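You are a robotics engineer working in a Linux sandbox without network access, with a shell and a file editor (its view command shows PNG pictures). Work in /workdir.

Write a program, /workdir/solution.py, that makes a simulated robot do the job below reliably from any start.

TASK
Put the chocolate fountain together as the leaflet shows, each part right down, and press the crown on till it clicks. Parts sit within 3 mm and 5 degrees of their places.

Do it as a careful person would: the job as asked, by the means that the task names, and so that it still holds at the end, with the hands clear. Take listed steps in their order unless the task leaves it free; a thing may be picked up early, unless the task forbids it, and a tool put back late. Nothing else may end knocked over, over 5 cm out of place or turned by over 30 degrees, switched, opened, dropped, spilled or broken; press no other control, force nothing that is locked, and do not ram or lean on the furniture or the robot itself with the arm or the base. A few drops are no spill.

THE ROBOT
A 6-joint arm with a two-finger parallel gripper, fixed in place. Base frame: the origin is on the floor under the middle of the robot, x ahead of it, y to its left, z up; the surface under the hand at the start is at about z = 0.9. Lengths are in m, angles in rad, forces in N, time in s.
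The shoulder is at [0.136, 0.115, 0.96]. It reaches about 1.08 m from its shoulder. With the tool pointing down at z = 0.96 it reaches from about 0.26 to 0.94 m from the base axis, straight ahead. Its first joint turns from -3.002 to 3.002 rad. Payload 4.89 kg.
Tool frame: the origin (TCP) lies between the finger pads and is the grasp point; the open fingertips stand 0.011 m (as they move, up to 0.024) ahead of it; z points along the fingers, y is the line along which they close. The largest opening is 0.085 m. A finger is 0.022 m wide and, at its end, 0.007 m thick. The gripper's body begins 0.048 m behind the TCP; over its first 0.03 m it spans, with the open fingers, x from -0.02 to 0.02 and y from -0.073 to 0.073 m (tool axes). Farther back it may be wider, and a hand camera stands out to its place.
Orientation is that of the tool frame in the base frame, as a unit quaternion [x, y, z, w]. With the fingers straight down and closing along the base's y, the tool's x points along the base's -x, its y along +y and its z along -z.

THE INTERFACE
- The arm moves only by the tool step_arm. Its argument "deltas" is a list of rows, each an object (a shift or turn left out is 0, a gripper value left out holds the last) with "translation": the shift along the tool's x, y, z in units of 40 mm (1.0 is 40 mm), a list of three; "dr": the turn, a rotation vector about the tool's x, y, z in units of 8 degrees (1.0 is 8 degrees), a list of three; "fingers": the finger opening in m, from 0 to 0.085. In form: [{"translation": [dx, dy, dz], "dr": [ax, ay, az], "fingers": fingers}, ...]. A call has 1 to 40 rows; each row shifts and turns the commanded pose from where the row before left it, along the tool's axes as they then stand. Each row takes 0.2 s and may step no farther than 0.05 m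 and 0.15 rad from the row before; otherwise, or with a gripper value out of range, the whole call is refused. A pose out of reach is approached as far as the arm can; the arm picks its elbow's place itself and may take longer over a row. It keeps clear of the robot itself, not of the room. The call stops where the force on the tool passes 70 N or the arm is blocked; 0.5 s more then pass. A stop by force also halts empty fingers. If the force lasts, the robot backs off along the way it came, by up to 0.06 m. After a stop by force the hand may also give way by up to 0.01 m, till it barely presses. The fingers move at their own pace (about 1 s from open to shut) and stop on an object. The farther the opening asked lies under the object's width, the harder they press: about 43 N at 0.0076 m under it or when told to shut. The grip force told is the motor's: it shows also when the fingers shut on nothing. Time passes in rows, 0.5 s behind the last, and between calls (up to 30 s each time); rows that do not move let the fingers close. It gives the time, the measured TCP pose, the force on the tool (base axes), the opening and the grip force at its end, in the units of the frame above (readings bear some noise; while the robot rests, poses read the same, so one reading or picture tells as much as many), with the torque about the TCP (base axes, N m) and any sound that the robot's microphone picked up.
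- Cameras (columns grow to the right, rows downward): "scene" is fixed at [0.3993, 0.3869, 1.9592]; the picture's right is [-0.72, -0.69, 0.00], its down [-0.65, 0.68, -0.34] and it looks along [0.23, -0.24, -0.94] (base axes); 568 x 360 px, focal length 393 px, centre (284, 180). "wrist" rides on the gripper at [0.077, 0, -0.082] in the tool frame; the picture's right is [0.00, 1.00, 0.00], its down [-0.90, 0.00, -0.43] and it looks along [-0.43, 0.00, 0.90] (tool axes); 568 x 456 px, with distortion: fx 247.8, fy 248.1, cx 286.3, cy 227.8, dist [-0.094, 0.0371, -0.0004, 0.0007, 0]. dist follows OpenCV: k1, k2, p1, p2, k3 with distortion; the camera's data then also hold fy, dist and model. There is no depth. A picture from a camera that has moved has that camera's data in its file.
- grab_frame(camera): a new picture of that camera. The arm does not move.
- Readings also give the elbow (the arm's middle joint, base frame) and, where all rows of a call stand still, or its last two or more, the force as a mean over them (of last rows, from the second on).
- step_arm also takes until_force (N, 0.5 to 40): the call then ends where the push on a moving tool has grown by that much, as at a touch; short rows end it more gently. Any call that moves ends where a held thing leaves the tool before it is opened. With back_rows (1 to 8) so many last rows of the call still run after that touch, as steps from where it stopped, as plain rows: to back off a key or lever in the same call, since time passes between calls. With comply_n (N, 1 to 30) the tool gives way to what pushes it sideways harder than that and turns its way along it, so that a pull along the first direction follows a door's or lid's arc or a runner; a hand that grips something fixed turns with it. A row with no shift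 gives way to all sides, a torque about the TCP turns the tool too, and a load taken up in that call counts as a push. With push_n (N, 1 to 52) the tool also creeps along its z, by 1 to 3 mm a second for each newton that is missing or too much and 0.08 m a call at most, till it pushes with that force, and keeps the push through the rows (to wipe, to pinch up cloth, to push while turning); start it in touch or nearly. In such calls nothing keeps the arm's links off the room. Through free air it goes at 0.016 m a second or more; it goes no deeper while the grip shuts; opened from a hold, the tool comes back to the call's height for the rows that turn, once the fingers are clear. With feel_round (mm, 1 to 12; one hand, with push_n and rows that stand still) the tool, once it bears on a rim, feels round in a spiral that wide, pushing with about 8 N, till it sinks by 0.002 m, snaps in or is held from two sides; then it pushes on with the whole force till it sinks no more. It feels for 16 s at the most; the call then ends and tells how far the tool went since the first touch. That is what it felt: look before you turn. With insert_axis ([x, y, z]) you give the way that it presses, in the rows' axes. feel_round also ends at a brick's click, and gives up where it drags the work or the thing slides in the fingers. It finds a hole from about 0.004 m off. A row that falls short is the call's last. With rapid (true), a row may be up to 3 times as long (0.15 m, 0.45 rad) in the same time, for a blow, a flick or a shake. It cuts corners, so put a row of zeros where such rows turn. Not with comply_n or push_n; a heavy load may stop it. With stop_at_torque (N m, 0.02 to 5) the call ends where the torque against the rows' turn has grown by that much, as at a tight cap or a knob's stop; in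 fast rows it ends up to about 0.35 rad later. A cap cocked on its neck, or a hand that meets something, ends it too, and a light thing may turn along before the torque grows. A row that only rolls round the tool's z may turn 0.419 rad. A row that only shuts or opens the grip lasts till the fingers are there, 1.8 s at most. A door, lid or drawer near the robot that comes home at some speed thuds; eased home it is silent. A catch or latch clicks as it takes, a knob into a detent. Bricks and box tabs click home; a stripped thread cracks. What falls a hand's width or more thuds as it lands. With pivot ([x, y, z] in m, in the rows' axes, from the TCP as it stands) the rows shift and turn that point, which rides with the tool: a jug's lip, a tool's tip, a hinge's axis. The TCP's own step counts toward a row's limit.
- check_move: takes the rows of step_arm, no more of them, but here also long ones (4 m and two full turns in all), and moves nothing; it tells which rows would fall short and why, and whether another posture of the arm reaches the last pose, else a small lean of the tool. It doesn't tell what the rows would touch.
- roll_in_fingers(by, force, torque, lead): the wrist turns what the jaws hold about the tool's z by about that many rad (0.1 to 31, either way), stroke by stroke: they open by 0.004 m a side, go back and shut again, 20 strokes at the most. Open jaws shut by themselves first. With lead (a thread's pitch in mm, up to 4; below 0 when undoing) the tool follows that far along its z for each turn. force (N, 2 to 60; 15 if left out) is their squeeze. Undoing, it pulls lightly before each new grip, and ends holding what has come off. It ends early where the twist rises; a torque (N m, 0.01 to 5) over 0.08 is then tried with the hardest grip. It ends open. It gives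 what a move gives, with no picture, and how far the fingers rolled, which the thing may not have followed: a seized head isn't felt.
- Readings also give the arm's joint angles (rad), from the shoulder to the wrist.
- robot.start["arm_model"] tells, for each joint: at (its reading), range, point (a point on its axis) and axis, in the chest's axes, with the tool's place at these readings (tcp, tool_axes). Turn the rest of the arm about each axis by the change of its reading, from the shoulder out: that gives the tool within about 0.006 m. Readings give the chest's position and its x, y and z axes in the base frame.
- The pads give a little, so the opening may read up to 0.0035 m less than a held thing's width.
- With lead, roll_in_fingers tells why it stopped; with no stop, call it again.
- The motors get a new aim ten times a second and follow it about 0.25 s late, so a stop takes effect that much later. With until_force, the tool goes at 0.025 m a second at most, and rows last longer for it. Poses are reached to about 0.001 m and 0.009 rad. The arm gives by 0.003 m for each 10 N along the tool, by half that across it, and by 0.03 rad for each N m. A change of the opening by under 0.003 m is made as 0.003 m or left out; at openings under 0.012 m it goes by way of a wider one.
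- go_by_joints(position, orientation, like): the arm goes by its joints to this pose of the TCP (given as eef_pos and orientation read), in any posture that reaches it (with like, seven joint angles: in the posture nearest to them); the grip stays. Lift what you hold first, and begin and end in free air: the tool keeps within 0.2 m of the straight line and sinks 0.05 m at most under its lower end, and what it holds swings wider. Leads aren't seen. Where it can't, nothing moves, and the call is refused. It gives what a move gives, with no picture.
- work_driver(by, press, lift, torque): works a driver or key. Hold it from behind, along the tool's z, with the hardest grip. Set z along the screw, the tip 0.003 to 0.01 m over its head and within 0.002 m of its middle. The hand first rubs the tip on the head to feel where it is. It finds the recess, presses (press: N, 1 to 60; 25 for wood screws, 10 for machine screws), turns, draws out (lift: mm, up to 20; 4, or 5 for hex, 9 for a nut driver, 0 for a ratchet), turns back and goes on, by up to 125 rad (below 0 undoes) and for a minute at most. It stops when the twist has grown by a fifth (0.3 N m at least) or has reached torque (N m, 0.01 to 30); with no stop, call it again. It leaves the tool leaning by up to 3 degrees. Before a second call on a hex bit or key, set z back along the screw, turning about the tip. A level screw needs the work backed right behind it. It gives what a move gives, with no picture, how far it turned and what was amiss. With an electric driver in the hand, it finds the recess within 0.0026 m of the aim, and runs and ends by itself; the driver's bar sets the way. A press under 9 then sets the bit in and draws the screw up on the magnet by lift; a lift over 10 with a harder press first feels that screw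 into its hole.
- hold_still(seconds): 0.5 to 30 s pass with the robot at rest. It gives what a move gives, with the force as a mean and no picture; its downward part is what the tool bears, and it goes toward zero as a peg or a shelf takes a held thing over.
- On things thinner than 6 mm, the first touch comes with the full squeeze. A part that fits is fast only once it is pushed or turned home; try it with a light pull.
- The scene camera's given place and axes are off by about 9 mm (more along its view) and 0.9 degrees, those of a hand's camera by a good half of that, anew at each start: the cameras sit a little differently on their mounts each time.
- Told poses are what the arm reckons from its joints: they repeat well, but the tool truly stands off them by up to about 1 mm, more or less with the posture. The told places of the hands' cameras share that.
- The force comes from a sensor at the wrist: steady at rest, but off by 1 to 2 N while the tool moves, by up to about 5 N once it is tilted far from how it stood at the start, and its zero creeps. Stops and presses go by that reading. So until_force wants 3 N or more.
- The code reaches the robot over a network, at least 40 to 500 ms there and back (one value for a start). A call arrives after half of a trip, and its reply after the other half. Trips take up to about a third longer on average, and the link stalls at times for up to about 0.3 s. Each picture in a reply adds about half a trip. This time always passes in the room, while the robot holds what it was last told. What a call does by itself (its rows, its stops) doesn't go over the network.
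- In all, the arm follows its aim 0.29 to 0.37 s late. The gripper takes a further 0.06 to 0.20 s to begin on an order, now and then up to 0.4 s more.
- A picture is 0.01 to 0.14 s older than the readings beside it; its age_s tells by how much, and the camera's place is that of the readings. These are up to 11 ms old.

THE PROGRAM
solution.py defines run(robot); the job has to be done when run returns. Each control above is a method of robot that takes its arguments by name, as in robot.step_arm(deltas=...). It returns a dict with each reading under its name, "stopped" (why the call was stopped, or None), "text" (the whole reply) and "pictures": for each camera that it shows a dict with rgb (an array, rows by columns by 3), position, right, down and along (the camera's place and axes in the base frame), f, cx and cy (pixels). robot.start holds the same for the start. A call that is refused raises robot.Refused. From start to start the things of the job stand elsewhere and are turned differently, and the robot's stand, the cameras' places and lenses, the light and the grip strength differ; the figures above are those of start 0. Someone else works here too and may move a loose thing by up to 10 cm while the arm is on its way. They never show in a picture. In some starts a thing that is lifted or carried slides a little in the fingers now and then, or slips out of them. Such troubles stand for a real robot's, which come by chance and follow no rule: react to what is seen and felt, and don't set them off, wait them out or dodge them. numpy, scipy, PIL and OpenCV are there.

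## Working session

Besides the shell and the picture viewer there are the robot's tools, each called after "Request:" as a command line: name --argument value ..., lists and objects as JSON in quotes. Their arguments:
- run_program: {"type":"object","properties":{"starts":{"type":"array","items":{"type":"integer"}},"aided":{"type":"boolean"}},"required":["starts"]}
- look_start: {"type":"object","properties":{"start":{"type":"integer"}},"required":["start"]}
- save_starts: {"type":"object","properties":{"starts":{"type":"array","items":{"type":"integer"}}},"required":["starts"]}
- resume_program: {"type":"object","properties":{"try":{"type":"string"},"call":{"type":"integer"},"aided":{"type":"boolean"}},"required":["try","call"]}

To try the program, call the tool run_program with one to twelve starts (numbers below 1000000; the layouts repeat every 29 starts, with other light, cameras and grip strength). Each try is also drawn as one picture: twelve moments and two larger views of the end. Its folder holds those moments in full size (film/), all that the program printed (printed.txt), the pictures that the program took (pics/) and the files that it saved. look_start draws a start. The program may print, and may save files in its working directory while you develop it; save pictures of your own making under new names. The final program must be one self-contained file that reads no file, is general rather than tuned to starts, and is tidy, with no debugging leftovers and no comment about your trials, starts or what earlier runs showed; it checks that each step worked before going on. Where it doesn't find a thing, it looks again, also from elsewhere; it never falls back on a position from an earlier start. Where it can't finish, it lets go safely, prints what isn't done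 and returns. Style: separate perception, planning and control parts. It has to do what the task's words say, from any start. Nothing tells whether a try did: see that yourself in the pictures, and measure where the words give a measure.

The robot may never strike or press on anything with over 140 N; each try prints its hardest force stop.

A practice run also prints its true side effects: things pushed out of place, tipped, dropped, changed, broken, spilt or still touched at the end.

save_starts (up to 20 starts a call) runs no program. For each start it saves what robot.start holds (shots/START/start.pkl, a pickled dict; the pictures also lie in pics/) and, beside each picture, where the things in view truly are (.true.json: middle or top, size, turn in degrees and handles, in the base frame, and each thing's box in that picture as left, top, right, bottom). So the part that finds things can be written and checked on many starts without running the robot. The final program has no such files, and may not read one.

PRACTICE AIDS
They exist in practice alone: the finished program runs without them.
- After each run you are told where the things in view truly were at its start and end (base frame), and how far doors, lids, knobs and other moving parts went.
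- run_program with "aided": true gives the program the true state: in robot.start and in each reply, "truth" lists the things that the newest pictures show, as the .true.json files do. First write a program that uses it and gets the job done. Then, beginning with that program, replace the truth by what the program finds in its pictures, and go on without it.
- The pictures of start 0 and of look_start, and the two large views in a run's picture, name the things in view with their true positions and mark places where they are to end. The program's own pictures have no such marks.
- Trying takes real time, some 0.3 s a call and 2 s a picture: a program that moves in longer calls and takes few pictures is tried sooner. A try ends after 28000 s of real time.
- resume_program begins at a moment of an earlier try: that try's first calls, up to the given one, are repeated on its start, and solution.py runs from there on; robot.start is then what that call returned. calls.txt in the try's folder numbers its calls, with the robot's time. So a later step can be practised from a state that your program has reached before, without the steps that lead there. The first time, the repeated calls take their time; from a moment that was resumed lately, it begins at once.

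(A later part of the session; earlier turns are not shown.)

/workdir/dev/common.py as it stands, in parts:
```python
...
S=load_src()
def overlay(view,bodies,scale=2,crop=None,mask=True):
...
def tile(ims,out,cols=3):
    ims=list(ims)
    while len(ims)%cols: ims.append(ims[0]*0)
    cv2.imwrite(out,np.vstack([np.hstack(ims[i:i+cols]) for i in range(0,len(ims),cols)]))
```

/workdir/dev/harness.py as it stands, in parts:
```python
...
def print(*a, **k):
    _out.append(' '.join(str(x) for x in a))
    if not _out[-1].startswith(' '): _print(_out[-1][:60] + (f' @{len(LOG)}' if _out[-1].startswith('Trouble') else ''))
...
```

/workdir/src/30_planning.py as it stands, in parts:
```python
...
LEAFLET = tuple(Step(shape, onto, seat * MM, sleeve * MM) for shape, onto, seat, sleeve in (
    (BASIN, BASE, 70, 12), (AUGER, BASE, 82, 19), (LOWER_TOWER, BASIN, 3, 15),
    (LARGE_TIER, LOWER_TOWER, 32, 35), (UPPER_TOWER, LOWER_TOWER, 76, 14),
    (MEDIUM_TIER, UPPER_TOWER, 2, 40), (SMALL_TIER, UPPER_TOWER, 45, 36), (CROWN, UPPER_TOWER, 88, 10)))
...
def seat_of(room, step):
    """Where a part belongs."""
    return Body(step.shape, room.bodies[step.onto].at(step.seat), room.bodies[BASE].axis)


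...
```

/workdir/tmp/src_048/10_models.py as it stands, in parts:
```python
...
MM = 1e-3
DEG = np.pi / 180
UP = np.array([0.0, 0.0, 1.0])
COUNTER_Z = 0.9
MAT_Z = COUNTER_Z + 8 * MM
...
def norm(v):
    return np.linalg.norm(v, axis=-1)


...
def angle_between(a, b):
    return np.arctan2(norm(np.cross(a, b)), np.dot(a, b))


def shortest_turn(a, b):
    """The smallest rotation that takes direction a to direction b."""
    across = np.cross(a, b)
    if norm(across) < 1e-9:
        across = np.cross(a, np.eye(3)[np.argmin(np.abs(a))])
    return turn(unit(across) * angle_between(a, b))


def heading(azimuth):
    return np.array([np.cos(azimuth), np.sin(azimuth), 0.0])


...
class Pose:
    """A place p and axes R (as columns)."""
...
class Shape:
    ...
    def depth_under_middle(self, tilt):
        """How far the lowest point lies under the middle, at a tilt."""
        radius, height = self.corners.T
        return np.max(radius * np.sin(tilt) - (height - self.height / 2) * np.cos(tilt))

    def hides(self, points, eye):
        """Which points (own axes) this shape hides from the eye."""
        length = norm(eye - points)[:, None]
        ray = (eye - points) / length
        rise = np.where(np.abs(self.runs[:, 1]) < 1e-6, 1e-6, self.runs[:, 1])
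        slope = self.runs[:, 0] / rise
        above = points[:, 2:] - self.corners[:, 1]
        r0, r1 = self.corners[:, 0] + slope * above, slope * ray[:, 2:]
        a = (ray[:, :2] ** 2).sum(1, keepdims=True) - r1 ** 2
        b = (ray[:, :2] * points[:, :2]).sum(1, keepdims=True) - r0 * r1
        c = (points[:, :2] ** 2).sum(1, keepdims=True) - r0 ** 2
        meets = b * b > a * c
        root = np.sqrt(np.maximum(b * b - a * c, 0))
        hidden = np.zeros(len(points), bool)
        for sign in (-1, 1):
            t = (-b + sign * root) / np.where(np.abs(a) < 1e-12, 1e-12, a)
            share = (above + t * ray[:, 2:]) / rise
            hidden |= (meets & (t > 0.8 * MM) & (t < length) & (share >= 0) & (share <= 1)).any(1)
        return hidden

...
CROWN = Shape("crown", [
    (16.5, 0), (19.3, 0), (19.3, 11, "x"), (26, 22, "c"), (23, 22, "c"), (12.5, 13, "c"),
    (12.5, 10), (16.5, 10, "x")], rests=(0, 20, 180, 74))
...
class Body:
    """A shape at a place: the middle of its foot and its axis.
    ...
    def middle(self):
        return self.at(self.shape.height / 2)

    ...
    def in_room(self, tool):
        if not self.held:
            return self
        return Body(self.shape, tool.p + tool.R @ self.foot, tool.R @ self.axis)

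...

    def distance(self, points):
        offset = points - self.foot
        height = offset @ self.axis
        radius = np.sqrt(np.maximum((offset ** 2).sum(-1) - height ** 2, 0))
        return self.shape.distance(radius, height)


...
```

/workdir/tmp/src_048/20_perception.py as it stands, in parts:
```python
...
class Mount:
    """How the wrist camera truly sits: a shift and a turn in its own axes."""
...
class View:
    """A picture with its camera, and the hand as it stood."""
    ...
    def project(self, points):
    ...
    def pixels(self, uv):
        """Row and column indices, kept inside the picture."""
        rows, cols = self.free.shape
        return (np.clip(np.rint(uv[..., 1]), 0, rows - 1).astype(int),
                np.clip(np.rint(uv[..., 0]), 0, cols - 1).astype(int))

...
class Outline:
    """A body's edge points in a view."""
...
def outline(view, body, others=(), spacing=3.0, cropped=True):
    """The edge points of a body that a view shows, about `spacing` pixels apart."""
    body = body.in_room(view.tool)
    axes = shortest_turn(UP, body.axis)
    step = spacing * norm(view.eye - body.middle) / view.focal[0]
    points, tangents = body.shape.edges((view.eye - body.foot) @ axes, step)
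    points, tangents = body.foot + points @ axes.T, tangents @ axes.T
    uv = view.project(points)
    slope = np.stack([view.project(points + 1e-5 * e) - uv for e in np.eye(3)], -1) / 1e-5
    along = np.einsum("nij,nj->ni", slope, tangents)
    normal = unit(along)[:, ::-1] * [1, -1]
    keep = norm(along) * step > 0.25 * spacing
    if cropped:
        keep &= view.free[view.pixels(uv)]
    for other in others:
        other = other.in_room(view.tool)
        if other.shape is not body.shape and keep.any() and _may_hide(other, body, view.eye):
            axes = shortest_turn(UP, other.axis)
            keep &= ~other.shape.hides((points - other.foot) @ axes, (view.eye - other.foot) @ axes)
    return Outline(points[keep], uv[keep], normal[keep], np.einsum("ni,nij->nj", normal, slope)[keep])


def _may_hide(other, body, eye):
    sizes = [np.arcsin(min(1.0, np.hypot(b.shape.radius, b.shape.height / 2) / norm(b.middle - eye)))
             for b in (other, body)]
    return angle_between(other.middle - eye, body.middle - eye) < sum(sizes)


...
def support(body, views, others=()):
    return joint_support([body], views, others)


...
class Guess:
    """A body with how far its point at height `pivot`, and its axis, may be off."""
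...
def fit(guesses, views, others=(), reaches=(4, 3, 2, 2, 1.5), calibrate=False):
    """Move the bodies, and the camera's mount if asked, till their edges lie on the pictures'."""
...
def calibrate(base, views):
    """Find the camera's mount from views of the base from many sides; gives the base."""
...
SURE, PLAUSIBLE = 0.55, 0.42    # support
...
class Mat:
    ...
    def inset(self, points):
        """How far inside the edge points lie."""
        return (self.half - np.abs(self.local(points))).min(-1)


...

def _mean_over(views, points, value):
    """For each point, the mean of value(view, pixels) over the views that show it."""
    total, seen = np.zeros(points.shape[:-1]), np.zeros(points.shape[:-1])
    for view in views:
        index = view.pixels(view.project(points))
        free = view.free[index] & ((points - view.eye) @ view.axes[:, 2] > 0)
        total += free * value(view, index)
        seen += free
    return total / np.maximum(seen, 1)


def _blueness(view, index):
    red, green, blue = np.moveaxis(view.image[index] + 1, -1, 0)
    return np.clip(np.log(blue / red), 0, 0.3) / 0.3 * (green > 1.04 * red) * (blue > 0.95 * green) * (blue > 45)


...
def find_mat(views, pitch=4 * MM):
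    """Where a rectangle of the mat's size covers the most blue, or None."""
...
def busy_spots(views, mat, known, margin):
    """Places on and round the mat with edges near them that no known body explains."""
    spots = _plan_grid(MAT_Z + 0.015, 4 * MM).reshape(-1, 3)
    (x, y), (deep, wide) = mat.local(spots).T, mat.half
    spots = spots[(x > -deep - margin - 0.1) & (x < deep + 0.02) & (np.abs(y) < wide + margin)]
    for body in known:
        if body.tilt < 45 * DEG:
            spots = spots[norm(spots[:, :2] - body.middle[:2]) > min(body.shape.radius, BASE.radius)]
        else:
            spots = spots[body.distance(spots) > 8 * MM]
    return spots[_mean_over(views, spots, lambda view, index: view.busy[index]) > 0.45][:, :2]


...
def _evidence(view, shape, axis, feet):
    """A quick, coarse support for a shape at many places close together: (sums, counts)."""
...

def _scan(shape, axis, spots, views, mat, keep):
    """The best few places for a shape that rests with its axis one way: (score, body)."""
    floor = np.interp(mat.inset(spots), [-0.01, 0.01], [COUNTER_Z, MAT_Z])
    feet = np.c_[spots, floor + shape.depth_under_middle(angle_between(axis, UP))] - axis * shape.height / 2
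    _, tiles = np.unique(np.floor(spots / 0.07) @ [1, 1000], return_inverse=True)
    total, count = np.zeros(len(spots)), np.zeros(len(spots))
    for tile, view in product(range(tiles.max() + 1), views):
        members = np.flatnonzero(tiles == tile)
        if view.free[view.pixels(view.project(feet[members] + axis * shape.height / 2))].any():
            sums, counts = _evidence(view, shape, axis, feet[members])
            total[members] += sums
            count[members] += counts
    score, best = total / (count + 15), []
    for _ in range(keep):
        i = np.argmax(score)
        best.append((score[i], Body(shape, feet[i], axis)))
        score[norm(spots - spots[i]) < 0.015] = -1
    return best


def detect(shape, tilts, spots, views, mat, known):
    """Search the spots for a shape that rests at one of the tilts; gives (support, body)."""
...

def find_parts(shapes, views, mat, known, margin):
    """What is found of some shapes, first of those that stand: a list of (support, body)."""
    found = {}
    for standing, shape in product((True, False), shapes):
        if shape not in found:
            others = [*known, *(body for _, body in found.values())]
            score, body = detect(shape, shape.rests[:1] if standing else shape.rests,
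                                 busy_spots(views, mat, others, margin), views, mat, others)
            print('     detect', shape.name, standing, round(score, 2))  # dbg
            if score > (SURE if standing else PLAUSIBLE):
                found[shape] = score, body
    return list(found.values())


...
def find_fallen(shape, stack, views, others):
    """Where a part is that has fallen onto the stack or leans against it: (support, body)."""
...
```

View /workdir/runs/048_start291/film.png

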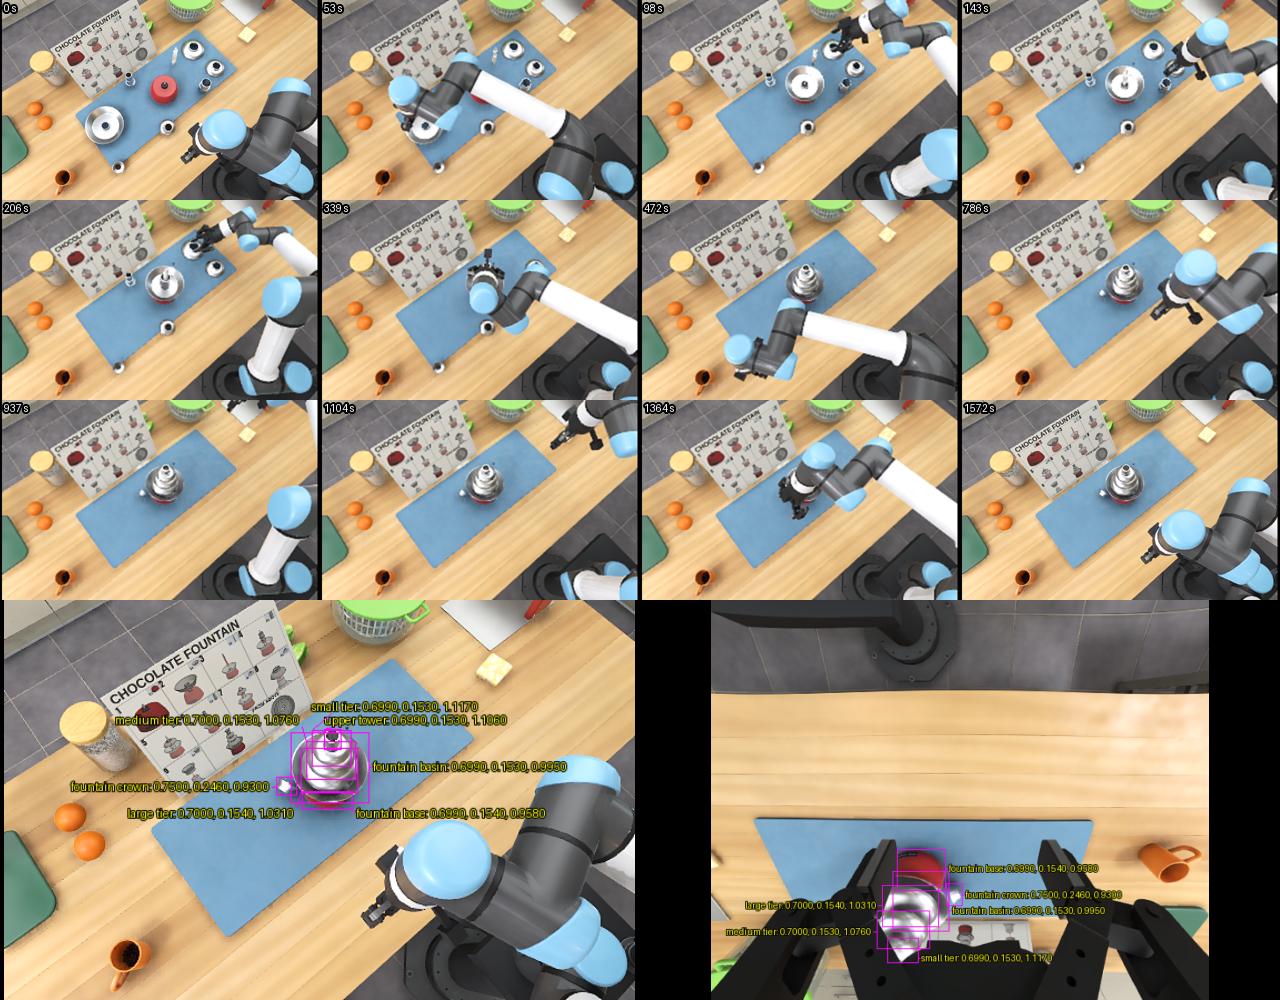

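```bash
cd /workdir && ls runs/048_start291 && ls runs/048_start291/pics | wc -l && grep -n "left the tool" runs/048_start291/calls.txt | cut -c1-220; sed -n 225,330p runs/048_start291/calls.txt | cut -c1-170
```

```text
calls.txt
film
film.png
pics
printed.txt
solution.py
544
225 436.1 s grab_frame
226 437.7 s step_arm
227 439.9 s step_arm
228 440.0 s grab_frame
229 441.6 s step_arm
230 442.5 s step_arm
231 445.1 s step_arm
232 445.2 s grab_frame
233 446.7 s step_arm
234 446.8 s grab_frame
235 448.4 s step_arm
236 449.9 s step_arm
237 451.2 s step_arm
238 458.6 s step_arm
239 458.7 s grab_frame
240 463.3 s step_arm
241 463.4 s grab_frame
242 468.0 s step_arm
243 468.9 s step_arm
244 469.0 s grab_frame
245 472.4 s step_arm
246 472.5 s grab_frame
247 474.3 s step_arm
248 479.8 s step_arm
249 479.9 s grab_frame
250 481.5 s step_arm
251 483.6 s step_arm
252 485.7 s step_arm
253 487.3 s step_arm
254 487.5 s grab_frame
255 491.3 s step_arm
256 492.9 s hold_still
257 495.0 s step_arm
258 497.0 s step_arm
259 501.9 s step_arm
260 501.9 s grab_frame
261 506.5 s step_arm
262 506.6 s grab_frame
263 511.1 s step_arm
264 511.1 s grab_frame
265 513.7 s step_arm
266 513.8 s grab_frame
267 516.4 s step_arm
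268 516.5 s grab_frame
269 520.3 s step_arm
270 520.3 s grab_frame
271 527.5 s step_arm
272 527.6 s grab_frame
273 540.5 s step_arm
274 540.5 s grab_frame
275 543.1 s step_arm
276 544.0 s step_arm
277 544.1 s grab_frame
278 547.1 s step_arm
279 547.9 s step_arm
280 548.0 s grab_frame
281 551.0 s step_arm
282 551.1 s grab_frame
283 553.3 s step_arm
284 554.1 s step_arm
285 554.2 s grab_frame
286 570.9 s step_arm
287 571.7 s step_arm
288 571.8 s grab_frame
289 574.2 s step_arm
290 574.3 s grab_frame
291 576.6 s step_arm
292 577.5 s step_arm
293 577.6 s grab_frame
294 580.0 s step_arm
295 580.0 s grab_frame
296 582.6 s step_arm
297 583.5 s step_arm
298 583.6 s grab_frame
299 586.2 s step_arm
300 587.0 s step_arm
301 587.1 s grab_frame
302 589.7 s step_arm
303 590.6 s step_arm
304 590.6 s grab_frame
305 593.0 s step_arm
306 593.9 s step_arm
307 594.0 s grab_frame
308 596.4 s step_arm
309 596.4 s grab_frame
310 598.8 s step_arm
311 599.7 s step_arm
312 599.8 s grab_frame
313 620.4 s step_arm
314 621.2 s step_arm
315 621.3 s grab_frame
316 625.9 s step_arm
317 626.0 s grab_frame
318 634.7 s step_arm
319 634.8 s grab_frame
320 637.5 s step_arm
321 637.5 s grab_frame
322 640.3 s step_arm
323 640.4 s grab_frame
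324 644.1 s step_arm
325 645.0 s step_arm
326 645.1 s grab_frame
327 652.3 s step_arm
328 652.4 s grab_frame
329 666.0 s step_arm
330 666.1 s grab_frame
```

```bash
cd /workdir && cat dev/common.py | head -80; cat dev/u_fallen.py | head -60; ls runs/048_start291/pics | sed -n 100,150p | tr '\n' ' '
```

```text
import sys,glob,pickle,json,types,os
import numpy as np,cv2
np.set_printoptions(precision=2,suppress=True,linewidth=160)
def load_src():
    m=types.ModuleType('S');sys.modules['S']=m
    src=''.join(open(f).read() for f in sorted(glob.glob('/workdir/src/*.py')))
    open('/workdir/tmp/_S.py','w').write(src)
    exec(compile(src,'/workdir/tmp/_S.py','exec'),m.__dict__);return m
S=load_src()
def overlay(view,bodies,scale=2,crop=None,mask=True):
    im=np.uint8(np.clip(view.image,0,255))[:,:,::-1].copy()
    if mask:
        e=cv2.morphologyEx(np.uint8(view.free),cv2.MORPH_GRADIENT,np.ones((2,2),np.uint8))>0; im[e]=(255,0,255)
    im=cv2.resize(im,None,fx=scale,fy=scale,interpolation=cv2.INTER_CUBIC)
    for b in bodies:
        e=S.outline(view,b,bodies)
        if not len(e.uv): continue
        off,w=S.find_edges(view,e,2)
        for p,o,k in zip(e.uv,off,w):
            cv2.circle(im,tuple(np.int32(((p+.5)*scale-.5)*16).tolist()),14,(0,255,0) if k>0 and abs(o)<.7 else (0,0,255),-1,cv2.LINE_AA,4)
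    if crop: im=im[int(crop[1]*scale):int(crop[3]*scale),int(crop[0]*scale):int(crop[2]*scale)]
    return im[::-1,::-1].copy()
def tile(ims,out,cols=3):
    ims=list(ims)
    while len(ims)%cols: ims.append(ims[0]*0)
    cv2.imwrite(out,np.vstack([np.hstack(ims[i:i+cols]) for i in range(0,len(ims),cols)]))
from fallen import *
import time
CASES={'1':('044_start1',60,S.AUGER,1),'6':('044_start6',54,S.AUGER,1),'7':('044_start7',32,S.BASIN,0),'10':('044_start10',32,S.BASIN,0)}
def case(key):
    run,c,shape,n=CASES[key]
    out,view,txt=load(run)
    cs=[k for k in out if k>c]
    truth={t['name']:t for k in cs[:8][::-1] for t in out[k][3]}
    base=S.Body(S.BASE,np.append(truth['fountain base']['centre'][:2],S.MAT_Z),S.UP)
    room=types.SimpleNamespace(bodies={S.BASE:base})
    for st in S.LEAFLET[:n]: room.bodies[st.shape]=S.seat_of(room,st)
    return shape,list(room.bodies.values()),[view(k) for k in cs[:7]],truth[NAMES.get(shape.name,shape.name)]
if __name__=='__main__':
  for key in sys.argv[2:]:
    shape,stack,views,t=case(key)
    views=eval(sys.argv[1])
    t0=time.time(); s,b=S.find_fallen(shape,stack,views,stack)
    print(key,round(time.time()-t0),'s',round(s,2),(b.middle-t['centre'])*1e3,round(b.tilt/S.DEG),t['tilt'])
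    print('   ',[(round(s,2),round(S.norm(b.middle-t['centre'])*1e3),round(b.tilt/S.DEG)) for s,b,a in sorted(S.find_fallen.all,key=lambda h:-h[0])[:40:4]].__repr__().replace('np.float64',''))
186_wrist.png 188_wrist.json 188_wrist.png 192_wrist.json 192_wrist.png 197_wrist.json 197_wrist.png 200_wrist.json 200_wrist.png 204_wrist.json 204_wrist.png 214_wrist.json 214_wrist.png 217_wrist.json 217_wrist.png 219_wrist.json 219_wrist.png 223_wrist.json 223_wrist.png 228_wrist.json 228_wrist.png 232_wrist.json 232_wrist.png 235_wrist.json 235_wrist.png 244_wrist.json 244_wrist.png 246_wrist.json 246_wrist.png 248_wrist.json 248_wrist.png 251_wrist.json 251_wrist.png 255_wrist.json 255_wrist.png 260_wrist.json 260_wrist.png 262_wrist.json 262_wrist.png 265_wrist.json 265_wrist.png 269_wrist.json 269_wrist.png 271_wrist.json 271_wrist.png 277_wrist.json 277_wrist.png 279_wrist.json 279_wrist.png 282_wrist.json 282_wrist.png 
```

```bash
cd /workdir && cat dev/fallen.py; cat dev/harness.py; ls runs/048_start291/pics/*.png | sed -n 68,125p | xargs -n1 basename | tr '\n' ' '; cat runs/048_start291/pics/285_wrist.json 2>/dev/null | head -30
```

```text
"""Views of a try after its forced drops, with the truth."""
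from common import *
import re
S.truth_error=lambda b:''
NAMES={'base':'fountain base','basin':'fountain basin','crown':'fountain crown'}
def load(run):
    run='/workdir/runs/'+run
    st,L=pickle.load(open(run+'/log.pkl','rb')); txt=open(run+'/dbg.txt').read()
    mount=S.Mount(); mount.error=np.array(re.search(r' mount \[(.*?)\]',txt)[1].split(),float)/[1e3,1e3,1e3,57.3,57.3,57.3]
    files=sorted(glob.glob(run+'/pics/*_wrist.png'),key=lambda f:int(os.path.basename(f).split('_')[0]))[1:]
    pos=[np.array(json.load(open(f[:-3]+'json'))['position']) for f in files]
    out={};k=0;last=None
    for i,(n,kw,o) in enumerate(L):
        if 'eef_pos' in o and n!='grab_frame': last=o
        if n=='grab_frame' and kw['camera']=='wrist':
            p=o['pictures']['wrist']
            while S.norm(pos[k]-p['position'])>2e-4: k+=1
            out[i+1]=(files[k],p,last,o.get('truth')); k=min(k+1,len(files)-1)
    def view(c):
        f,p,o,t=out[c]
        return S.View({**p,'rgb':cv2.imread(f)[:,:,::-1]},mount,S.Pose(np.array(o['eef_pos']),S.Rotation.from_quat(o['orientation']).as_matrix()),o['opening'])
    return out,view,txt
if __name__=='__main__':
    ims=[]
    for s,c in ((1,60),(6,54),(7,32),(10,32)):
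        out,view,txt=load(f'044_start{s}')
        cs=[k for k in out if k>c][:2]; print(cs,[t for t in out[cs[0]][3] if t['name'] in('auger',)][:s==1])
        ims+=[overlay(view(k),[],1,(130,10,440,270),False) for k in cs]
    tile(ims[0::2]+ims[1::2],'/workdir/tmp/m.png',4)


# ---- development harness
import pickle as _pk, time as _time, resource as _res
_real_run = run
LOG = []
_N = [0]
def debug(view, bodies):
    im = np.uint8(np.clip(view.image, 0, 255))[:, :, ::-1].copy()
    im = cv2.resize(im, None, fx=2, fy=2, interpolation=cv2.INTER_CUBIC)
    for b in bodies:
        e = outline(view, b, bodies, 4)
        if not len(e.uv): continue
        off, w = find_edges(view, e, 2)
        for p, o, k in zip(e.uv, off, w):
            cv2.circle(im, tuple(np.int32(((p + .5) * 2 - .5) * 16).tolist()), 16, (0, 255, 0) if k > 0 and abs(o) < .7 else (0, 0, 255), -1, cv2.LINE_AA, 4)
    cv2.imwrite(f'dbg_{_N[0]:02d}.jpg', im[::-1, ::-1], [cv2.IMWRITE_JPEG_QUALITY, 80])
    _out[-1] += f' #{_N[0]} @{len(LOG)}'
    _N[0] += 1
_NAMES={'base':'fountain base','basin':'fountain basin','crown':'fountain crown'}
def truth_error(body):
    for n, kw, o in LOG[::-1]:
        if n == 'grab_frame':
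            for t in o.get('truth') or []:
                if t['name'] == _NAMES.get(body.shape.name, body.shape.name):
                    return f"TRUTH {(body.middle - t['centre']) * 1e3} {body.tilt / DEG:.1f}/{t['tilt']}"
            return ''
class _Spy:
    def __init__(s, r):
        s._r = r; s.start = r.start; s.Refused = r.Refused; s.n = 0
    def __getattr__(s, name):
        f = getattr(s._r, name)
        def g(**kw):
            o = f(**kw); s.n += 1
            d = dict(o)
            d['pictures'] = {c: {k: v for k, v in p.items() if k != 'rgb'} for c, p in o.get('pictures', {}).items()}
            LOG.append((name, kw, d))
            if o.get('stopped') and 'as much as was asked' not in o['stopped']: print(f'{" " * ("left the tool" in o["stopped"])}[call {s.n} stopped: {o["stopped"][:70]}]')
            for l in o.get('text', '').splitlines():
                if l.startswith('heard'): print(f'{" " * ("snap" in l)}[call {s.n} {l}]')
            return o
        return g
_print = print
_out = []
def print(*a, **k):
    _out.append(' '.join(str(x) for x in a))
    if not _out[-1].startswith(' '): _print(_out[-1][:60] + (f' @{len(LOG)}' if _out[-1].startswith('Trouble') else ''))
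def run(robot):
    np.set_printoptions(precision=2, suppress=True, linewidth=200)
    t = _time.process_time()
    try:
        _real_run(_Spy(robot))
    finally:
        _out.append(f'cpu {round(_time.process_time() - t)} rss {_res.getrusage(_res.RUSAGE_SELF).ru_maxrss // 1024}')
        open('dbg.txt', 'w').write('\n'.join(_out) + '\n')
        _pk.dump(({k: v for k, v in robot.start.items() if k != 'pictures'}, LOG), open('log.pkl', 'wb'))
260_wrist.png 262_wrist.png 265_wrist.png 269_wrist.png 271_wrist.png 277_wrist.png 279_wrist.png 282_wrist.png 285_wrist.png 288_wrist.png 293_wrist.png 300_wrist.png 302_wrist.png 304_wrist.png 306_wrist.png 308_wrist.png 310_wrist.png 312_wrist.png 315_wrist.png 318_wrist.png 321_wrist.png 323_wrist.png 326_wrist.png 330_wrist.png 332_wrist.png 335_wrist.png 337_wrist.png 340_wrist.png 343_wrist.png 346_wrist.png 349_wrist.png 351_wrist.png 354_wrist.png 358_wrist.png 360_wrist.png 362_wrist.png 364_wrist.png 366_wrist.png 369_wrist.png 371_wrist.png 374_wrist.png 376_wrist.png 378_wrist.png 380_wrist.png 383_wrist.png 386_wrist.png 389_wrist.png 393_wrist.png 396_wrist.png 399_wrist.png 401_wrist.png 403_wrist.png 406_wrist.png 409_wrist.png 411_wrist.png 414_wrist.png 417_wrist.png 420_wrist.png {"position": [0.5822, 0.4713, 1.1228], "right": [-0.8863, -0.4631, -0.0002], "down": [-0.3761, 0.7195, 0.5839], "along": [-0.2703, 0.5175, -0.8119], "f": 247.8, "cx": 286.3, "cy": 227.8, "fy": 248.1, "dist": [-0.094, 0.0371, -0.0004, 0.0007, 0], "model": "radial", "age_s": 0.073}
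```

```bash
cd /workdir/dev && cat > replay.py <<'E'
"""Views of an unaided try, from its pictures alone."""
from common import *
S.truth_error=lambda b:''
S.print=lambda *a,**k: print(*a) if VERB[0] else None
VERB=[0]
def load(run):
    files=sorted(glob.glob('/workdir/runs/'+run+'/pics/*_wrist.png'),key=lambda f:int(os.path.basename(f).split('_')[0]))
    mount=S.Mount()
    cam=np.array([[0,1,0],[-0.9,0,-0.43],[-0.43,0,0.9]]).T
    j0=json.load(open(files[0][:-3]+'json'))
    cam=S.Rotation.from_matrix(cam).as_matrix()
    ids=[int(os.path.basename(f).split('_')[0]) for f in files]
    def view(i,opening=0.085):
        f=files[ids.index(i)]; p=json.load(open(f[:-3]+'json'))
        R=S.Rotation.from_matrix(np.array([p[k] for k in('right','down','along')]).T).as_matrix()@cam.T
        return S.View({**p,'rgb':cv2.imread(f)[:,:,::-1]},mount,S.Pose(np.array(p['position'])-R@S.CAMERA,R),opening)
    return ids,view,mount
def setup(run,base_xy,n):
    ids,view,mount=load(run)
    views=[view(i) for i in ids[1:9]]
    base=S.calibrate(S.Body(S.BASE,np.append(base_xy,S.MAT_Z),S.UP),views)
    mat=S.find_mat(views[:3])
    room=types.SimpleNamespace(bodies={S.BASE:base})
    for st in S.LEAFLET[:n]: room.bodies[st.shape]=S.seat_of(room,st)
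    return ids,view,mat,list(room.bodies.values())
E
cat > u291.py <<'E'
from replay import *
ids,view,mat,stack=setup('048_start291',[0.699,0.154],7)
print(stack[0],mat,view(ids[1]).mount.error*1e3)
k=ids.index(288)
c=np.array([0.75,0.246,0.93])
ims=[]
for i in ids[k:k+24]:
    v=view(i); u=v.project(c)
    ok=20<u[0]<548 and 20<u[1]<436
    print(i,u,v.eye)
    if ok:
        x,y=int(np.clip(u[0]-50,0,468)),int(np.clip(u[1]-50,0,356))
        im=overlay(v,[],3,(x,y,x+100,y+100),False); cv2.putText(im,str(i),(5,20),0,.7,(0,0,255),2); ims.append(im)
tile(ims,'/workdir/tmp/m.png',5)
E
python3 u291.py
```

```text
Body(shape=<S.Shape object at 0x7f4814048980>, foot=array([0.7 , 0.15, 0.91]), axis=array([ 0., -0.,  1.]), held=False) Mat(centre=array([0.71, 0.17]), azimuth=np.float64(0.0)) [ -3.73  -1.7  -12.15  -3.47   1.03   2.27]
288 [ 12.   671.26] [0.47 0.53 1.08]
293 [ -5.07 666.31] [0.48 0.53 1.08]
300 [285.77 148.79] [0.64 0.03 1.3 ]
302 [365.85  71.91] [0.59 0.23 1.3 ]
304 [443.88 216.94] [ 0.47 -0.08  1.35]
306 [326.1  217.54] [0.48 0.17 1.35]
308 [204.27 217.94] [0.47 0.42 1.35]
310 [158.69  73.48] [0.6  0.2  1.22]
312 [ 604.11 -274.97] [0.6  0.14 1.22]
315 [ 557.9  -237.66] [ 0.67 -0.12  1.33]
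318 [642.59   3.03] [ 0.43 -0.07  1.33]
321 [324.52 299.74] [0.39 0.16 1.33]
323 [ 64.21 130.95] [0.43 0.4  1.33]
326 [126.71 -15.66] [0.61 0.33 1.28]
330 [730.09 148.95] [ 0.65 -0.28  1.24]
332 [516.3  151.94] [ 0.7  -0.06  1.25]
335 [350.05 150.55] [0.7  0.17 1.25]
337 [173.95 155.31] [0.64 0.39 1.24]
340 [-237.62 -337.2 ] [0.64 0.49 1.21]
343 [ 94.38 284.9 ] [0.39 0.62 1.24]
346 [194.99 316.48] [0.51 0.39 1.26]
349 [338.36 317.6 ] [0.52 0.17 1.26]
351 [475.39 312.84] [ 0.51 -0.06  1.26]
354 [627.03 317.56] [ 0.51 -0.28  1.26]
```

View /workdir/tmp/m.png

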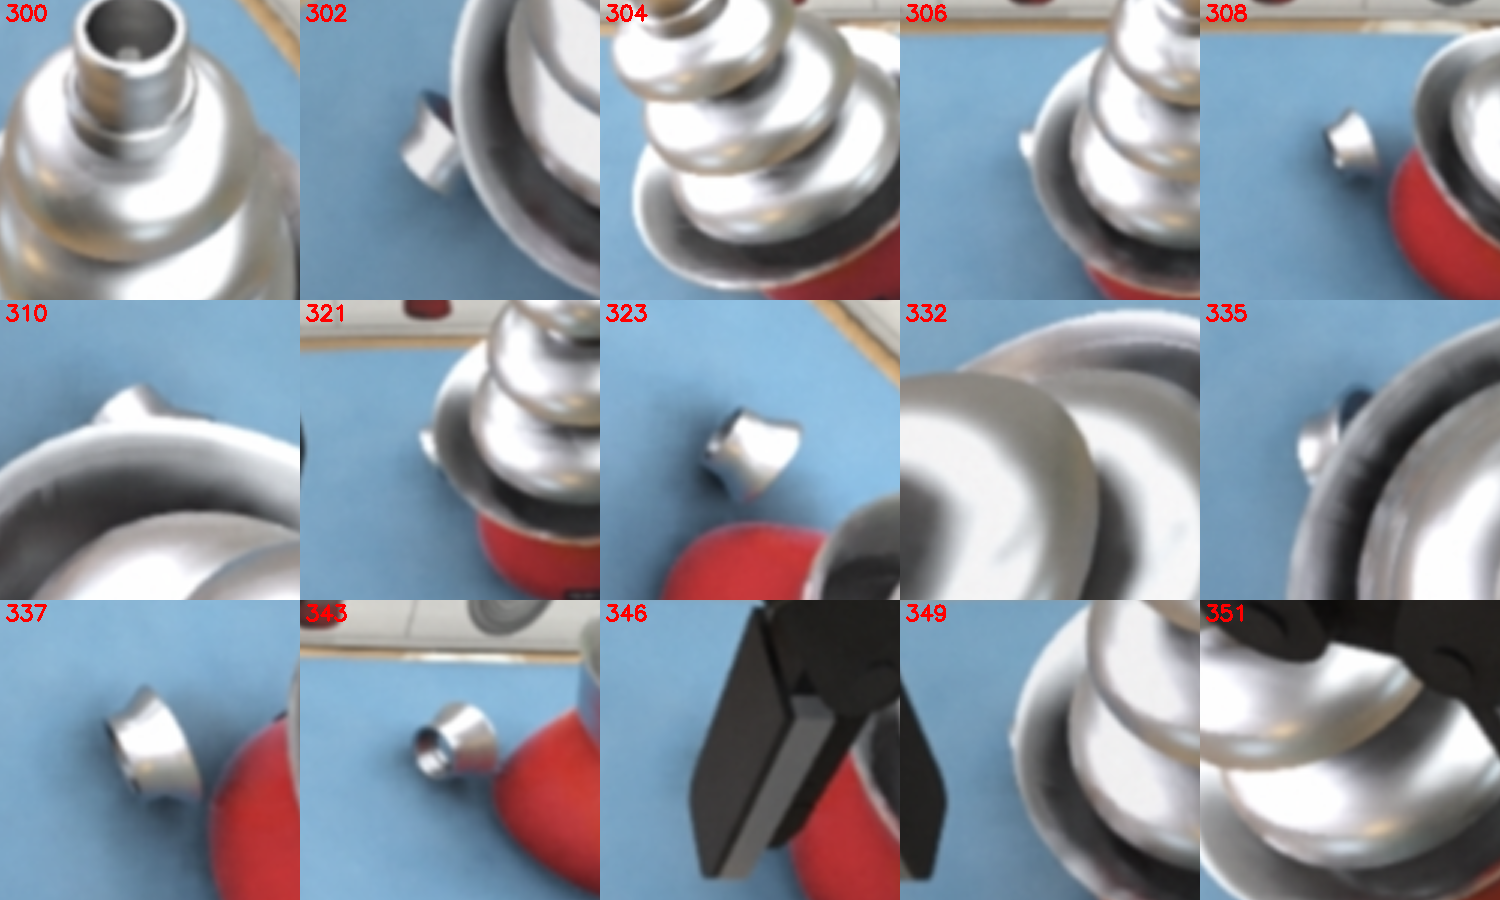

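```bash
cd /workdir/dev && cat > u291.py <<'E'
from replay import *
import time
ids,view,mat,stack=setup('048_start291',[0.699,0.154],7)
c=np.array([0.75,0.246,0.93])
for name,group,margin in (('T0',[304,306,308,310,312],.08),('T1',[315,318,321,323,326],.2),('T2',[330,332,335,337,340,343,346,349,351,354],.3)):
    views=[view(i) for i in group]
    spots=S.busy_spots(views,mat,stack,margin)
    print(name,len(spots),'nearest spot',S.norm(spots-c[:2]).min()*1e3)
    for tilts in ([0],[np.pi],[74*S.DEG],S.CROWN.rests):
        t=time.time(); s,b=S.detect(S.CROWN,tilts,spots,views,mat,stack)
        print('  ',np.round(np.array(tilts)/S.DEG),round(s,2),b and (b.middle-c)*1e3,b and round(b.tilt/S.DEG),round(time.time()-t,1),'s')
    s,b=S.find_fallen(S.CROWN,stack,views,stack); print('  fallen',round(s,2),(b.middle-c)*1e3,round(b.tilt/S.DEG))
E
python3 u291.py
```

```text
T0 10482 nearest spot 1.9999999999990026
   [0.] 0.21 [141.07 188.62 -19.47] 6 0.6 s
   [180.] 0.16 [ 101.47 -444.71  -10.62] 179 0.5 s
   [74.] 0.32 [-113.88  -61.94    0.55] 73 6.1 s
   [  0.  20. 180.  74.] 0.32 [-113.88  -61.94    0.55] 73 9.7 s
  fallen 0.4 [ -27.35 -162.08  136.06] 44
T1 16309 nearest spot 1.9999999999990026
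   [0.] 0.3 [-106.95  460.6   -23.6 ] 3 0.6 s
   [180.] 0.34 [-102.66  479.06  -17.97] 179 0.5 s
   [74.] 0.39 [ 110.78 -107.61    0.75] 72 6.3 s
   [  0.  20. 180.  74.] 0.39 [ 110.78 -107.61    0.75] 72 9.6 s
  fallen 0.52 [  -9.89 -155.01  132.18] 96
T2 13612 nearest spot 1.9999999999990026
   [0.] 0.27 [ -72.67 -623.67  -22.47] 3 0.9 s
   [180.] 0.3 [-101.27  479.12  -19.67] 172 0.8 s
   [74.] 0.32 [ 90.18 599.78  -9.16] 74 9.0 s
   [  0.  20. 180.  74.] 0.35 [-107.17 -637.92  -18.41] 29 15.3 s
  fallen 0.63 [-50.64 -84.77 232.9 ] 22
```

```bash
cd /workdir && python3 - <<'E'
p='src/20_perception.py'
s=open(p).read()
old=s[s.index("    for other in others:\n        other = other.in_room(view.tool)\n        if other.shape is not body.shape"):s.index("    return Outline(points[keep]")]
new='''    for other in others:
        other = other.in_room(view.tool)
        if other.shape is not body.shape and keep.any() and _may_hide(other, body, view.eye):
            keep &= ~other.hides(points, view.eye)
'''
s=s.replace(old,new)

old=s[s.index("def _mean_over("):s.index("def _blueness")]
new='''def _shows(view, points, known):
    """Which points a view shows, past the gripper and some bodies."""
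    shown = view.free[view.pixels(view.project(points))] & ((points - view.eye) @ view.axes[:, 2] > 0)
    for body in known:
        shown[shown] = ~body.in_room(view.tool).hides(points[shown], view.eye)
    return shown


def _mean_over(views, points, value, known=()):
    """For each point, the mean of value(view, pixels) over the views that show it."""
    shown = np.array([_shows(view, points, known) for view in views])
    values = np.array([value(view, view.pixels(view.project(points))) for view in views])
    return (shown * values).sum(0) / np.maximum(shown.sum(0), 1)


'''
open('/tmp/new_mean','w').write(new)
s=s.replace(old,'''def _hidden(view, points, known):
    """Which points lie behind some bodies in a view."""
    hidden = np.zeros(points.shape[:-1], bool)
    for body in known:
        hidden |= body.in_room(view.tool).hides(points, view.eye)
    return hidden


def _mean_over(views, points, value, known=()):
    """For each point, the mean of value(view, pixels) over the views that show it past some bodies."""
    total, seen = np.zeros(points.shape[:-1]), np.zeros(points.shape[:-1])
    for view in views:
        index = view.pixels(view.project(points))
        free = view.free[index] & ((points - view.eye) @ view.axes[:, 2] > 0) & ~_hidden(view, points, known)
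        total += free * value(view, index)
        seen += free
    return total / np.maximum(seen, 1)


''')
s=s.replace("spots[_mean_over(views, spots, lambda view, index: view.busy[index]) > 0.45]","spots[_mean_over(views, spots, lambda view, index: view.busy[index], known) > 0.45]")

old=s[s.index("def _scan("):s.index("def find_parts(")]
new='''def _scan(shape, axis, spots, sights, mat, keep):
    """The best few places for a shape that rests with its axis one way: (score, body).

    `sights` are views, each with how much it counts for each spot.
    """
    floor = np.interp(mat.inset(spots), [-0.01, 0.01], [COUNTER_Z, MAT_Z])
    feet = np.c_[spots, floor + shape.depth_under_middle(angle_between(axis, UP))] - axis * shape.height / 2
    _, tiles = np.unique(np.floor(spots / 0.07) @ [1, 1000], return_inverse=True)
    total, count = np.zeros(len(spots)), np.zeros(len(spots))
    for tile, (view, weight) in product(range(tiles.max() + 1), sights):
        members = np.flatnonzero((tiles == tile) & (weight > 0))
        if view.free[view.pixels(view.project(feet[members] + axis * shape.height / 2))].any():
            sums, counts = _evidence(view, shape, axis, feet[members])
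            total[members] += weight[members] * sums
            count[members] += weight[members] * counts
    score, best = total / (count + 15), []
    for _ in range(keep):
        i = np.argmax(score)
        best.append((score[i], Body(shape, feet[i], axis)))
        score[norm(spots - spots[i]) < 0.015] = -1
    return best


def detect(shape, tilts, spots, views, mat, known):
    """Search the spots for a shape that rests at one of the tilts; gives (support, body)."""
    middles = np.c_[spots, np.full(len(spots), MAT_Z + 0.015)]
    grey = _mean_over(views, middles, lambda view, index: view.grey[index], known) > 0.45
    weights = np.array([np.mean([~_hidden(view, middles + 0.015 * heading(k * np.pi / 2), known)
                                 for k in range(4)], axis=0) ** 2 for view in views])
    best = (0.0, None)
    for tilt in tilts:
        ways = max(1, int(np.sin(tilt) * np.pi * max(shape.height, 2 * shape.radius) / (6 * MM)))
        likely = grey | (ways == 1)
        if not likely.any():
            continue
        axes = [np.sin(tilt) * heading(2 * np.pi * k / ways) + np.cos(tilt) * UP for k in range(ways)]
        sights = list(zip(views, weights[:, likely]))
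        hits = [hit for axis in axes for hit in _scan(shape, axis, spots[likely], sights, mat, 4 if ways == 1 else 3)]
        for _, body in sorted(hits, key=lambda hit: -hit[0])[:10]:
            body, = fit([Guess(body, 6 * MM, 8 * DEG, shape.height / 2)], views, known, (4, 3, 3, 2, 2, 1.5))
            if abs(body.middle[2] - shape.depth_under_middle(body.tilt) - MAT_Z + 4 * MM) < 12 * MM:
                best = max(best, (support(body, views, known), body), key=lambda hit: hit[0])
        if best[0] > SURE:
            break
    return best


'''
s=s.replace(old,new)
open(p,'w').write(s)
p='src/10_models.py'
s=open(p).read()
s=s.replace('''    def distance(self, points):
        offset = points - self.foot
''','''    def hides(self, points, eye):
        axes = shortest_turn(UP, self.axis)
        return self.shape.hides((points - self.foot) @ axes, (eye - self.foot) @ axes)

    def distance(self, points):
        offset = points - self.foot
''')
open(p,'w').write(s)
E
cd dev && python3 u291.py
```

```text
T0 9602 nearest spot 1.9999999999990026
   [0.] 0.23 [ -4.89 -11.06  -9.01] 2 1.2 s
   [180.] 0.25 [  9.85  -5.05 -13.73] 176 1.1 s
   [74.] 0.44 [-9.44 -3.03  0.15] 70 5.6 s
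   [  0.  20. 180.  74.] 0.44 [-9.44 -3.03  0.15] 70 8.7 s
  fallen 0.4 [ -27.35 -162.08  136.06] 44
T1 15596 nearest spot 1.9999999999990026
   [0.] 0.3 [-106.95  460.6   -23.6 ] 3 1.6 s
   [180.] 0.34 [-102.66  479.06  -17.97] 179 1.6 s
   [74.] 0.44 [ 136.44 -108.3    -7.35] 78 7.3 s
   [  0.  20. 180.  74.] 0.44 [ 136.44 -108.3    -7.35] 78 10.7 s
  fallen 0.52 [  -9.89 -155.01  132.18] 96
T2 13015 nearest spot 1.9999999999990026
   [0.] 0.27 [ -72.67 -623.67  -22.47] 3 2.6 s
   [180.] 0.3 [-101.27  479.12  -19.67] 172 2.5 s
   [74.] 0.39 [-7.84  0.38  0.4 ] 76 9.7 s
   [  0.  20. 180.  74.] 0.39 [-7.84  0.38  0.4 ] 76 15.6 s
  fallen 0.63 [-50.64 -84.77 232.9 ] 22
```

```bash
cd /workdir/dev && cat > u291b.py <<'E'
from replay import *
ids,view,mat,stack=setup('048_start291',[0.699,0.154],7)
print(ids[:12],stack[0].foot*1e3,[round(S.support(stack[0],[view(i)]),2) for i in ids[1:9]])
c=np.array([0.75,0.246,0.93])
group=[302,308,310,323,337,343]
views=[view(i) for i in group]
spots=np.array([c[:2]+[a,b] for a in np.arange(-.02,.02,.002) for b in np.arange(-.02,.02,.002)])
s,b=S.detect(S.CROWN,[74*S.DEG],spots,views,mat,stack); print(s,(b.middle-c)*1e3,b.tilt/S.DEG,b.axis)
ims=[]
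for i,v in zip(group,views):
    u=v.project(c); x,y=int(np.clip(u[0]-35,0,468)),int(np.clip(u[1]-35,0,356))
    print(i,round(S.support(b,[v],stack),2),len(S.outline(v,b,stack).uv))
    im=overlay(v,[b,*stack],6,(x,y,x+70,y+70),False); cv2.putText(im,str(i),(5,20),0,.7,(0,0,255),2); ims.append(im)
tile(ims,'/workdir/tmp/m.png',3)
E
python3 u291b.py
```

```text
[0, 3, 6, 8, 11, 13, 16, 18, 21, 24, 28, 34] [698.51 153.5  907.21] [np.float64(0.82), np.float64(0.86), np.float64(0.8), np.float64(0.81), np.float64(0.87), np.float64(0.82), np.float64(0.84), np.float64(0.88)]
0.5743444275825068 [-1.6  -0.58 -0.23] 70.73709082894285 [ 0.23 -0.92  0.33]
302 0.56 40
308 0.24 33
310 0.45 14
323 0.41 33
337 0.53 49
343 0.47 38
```

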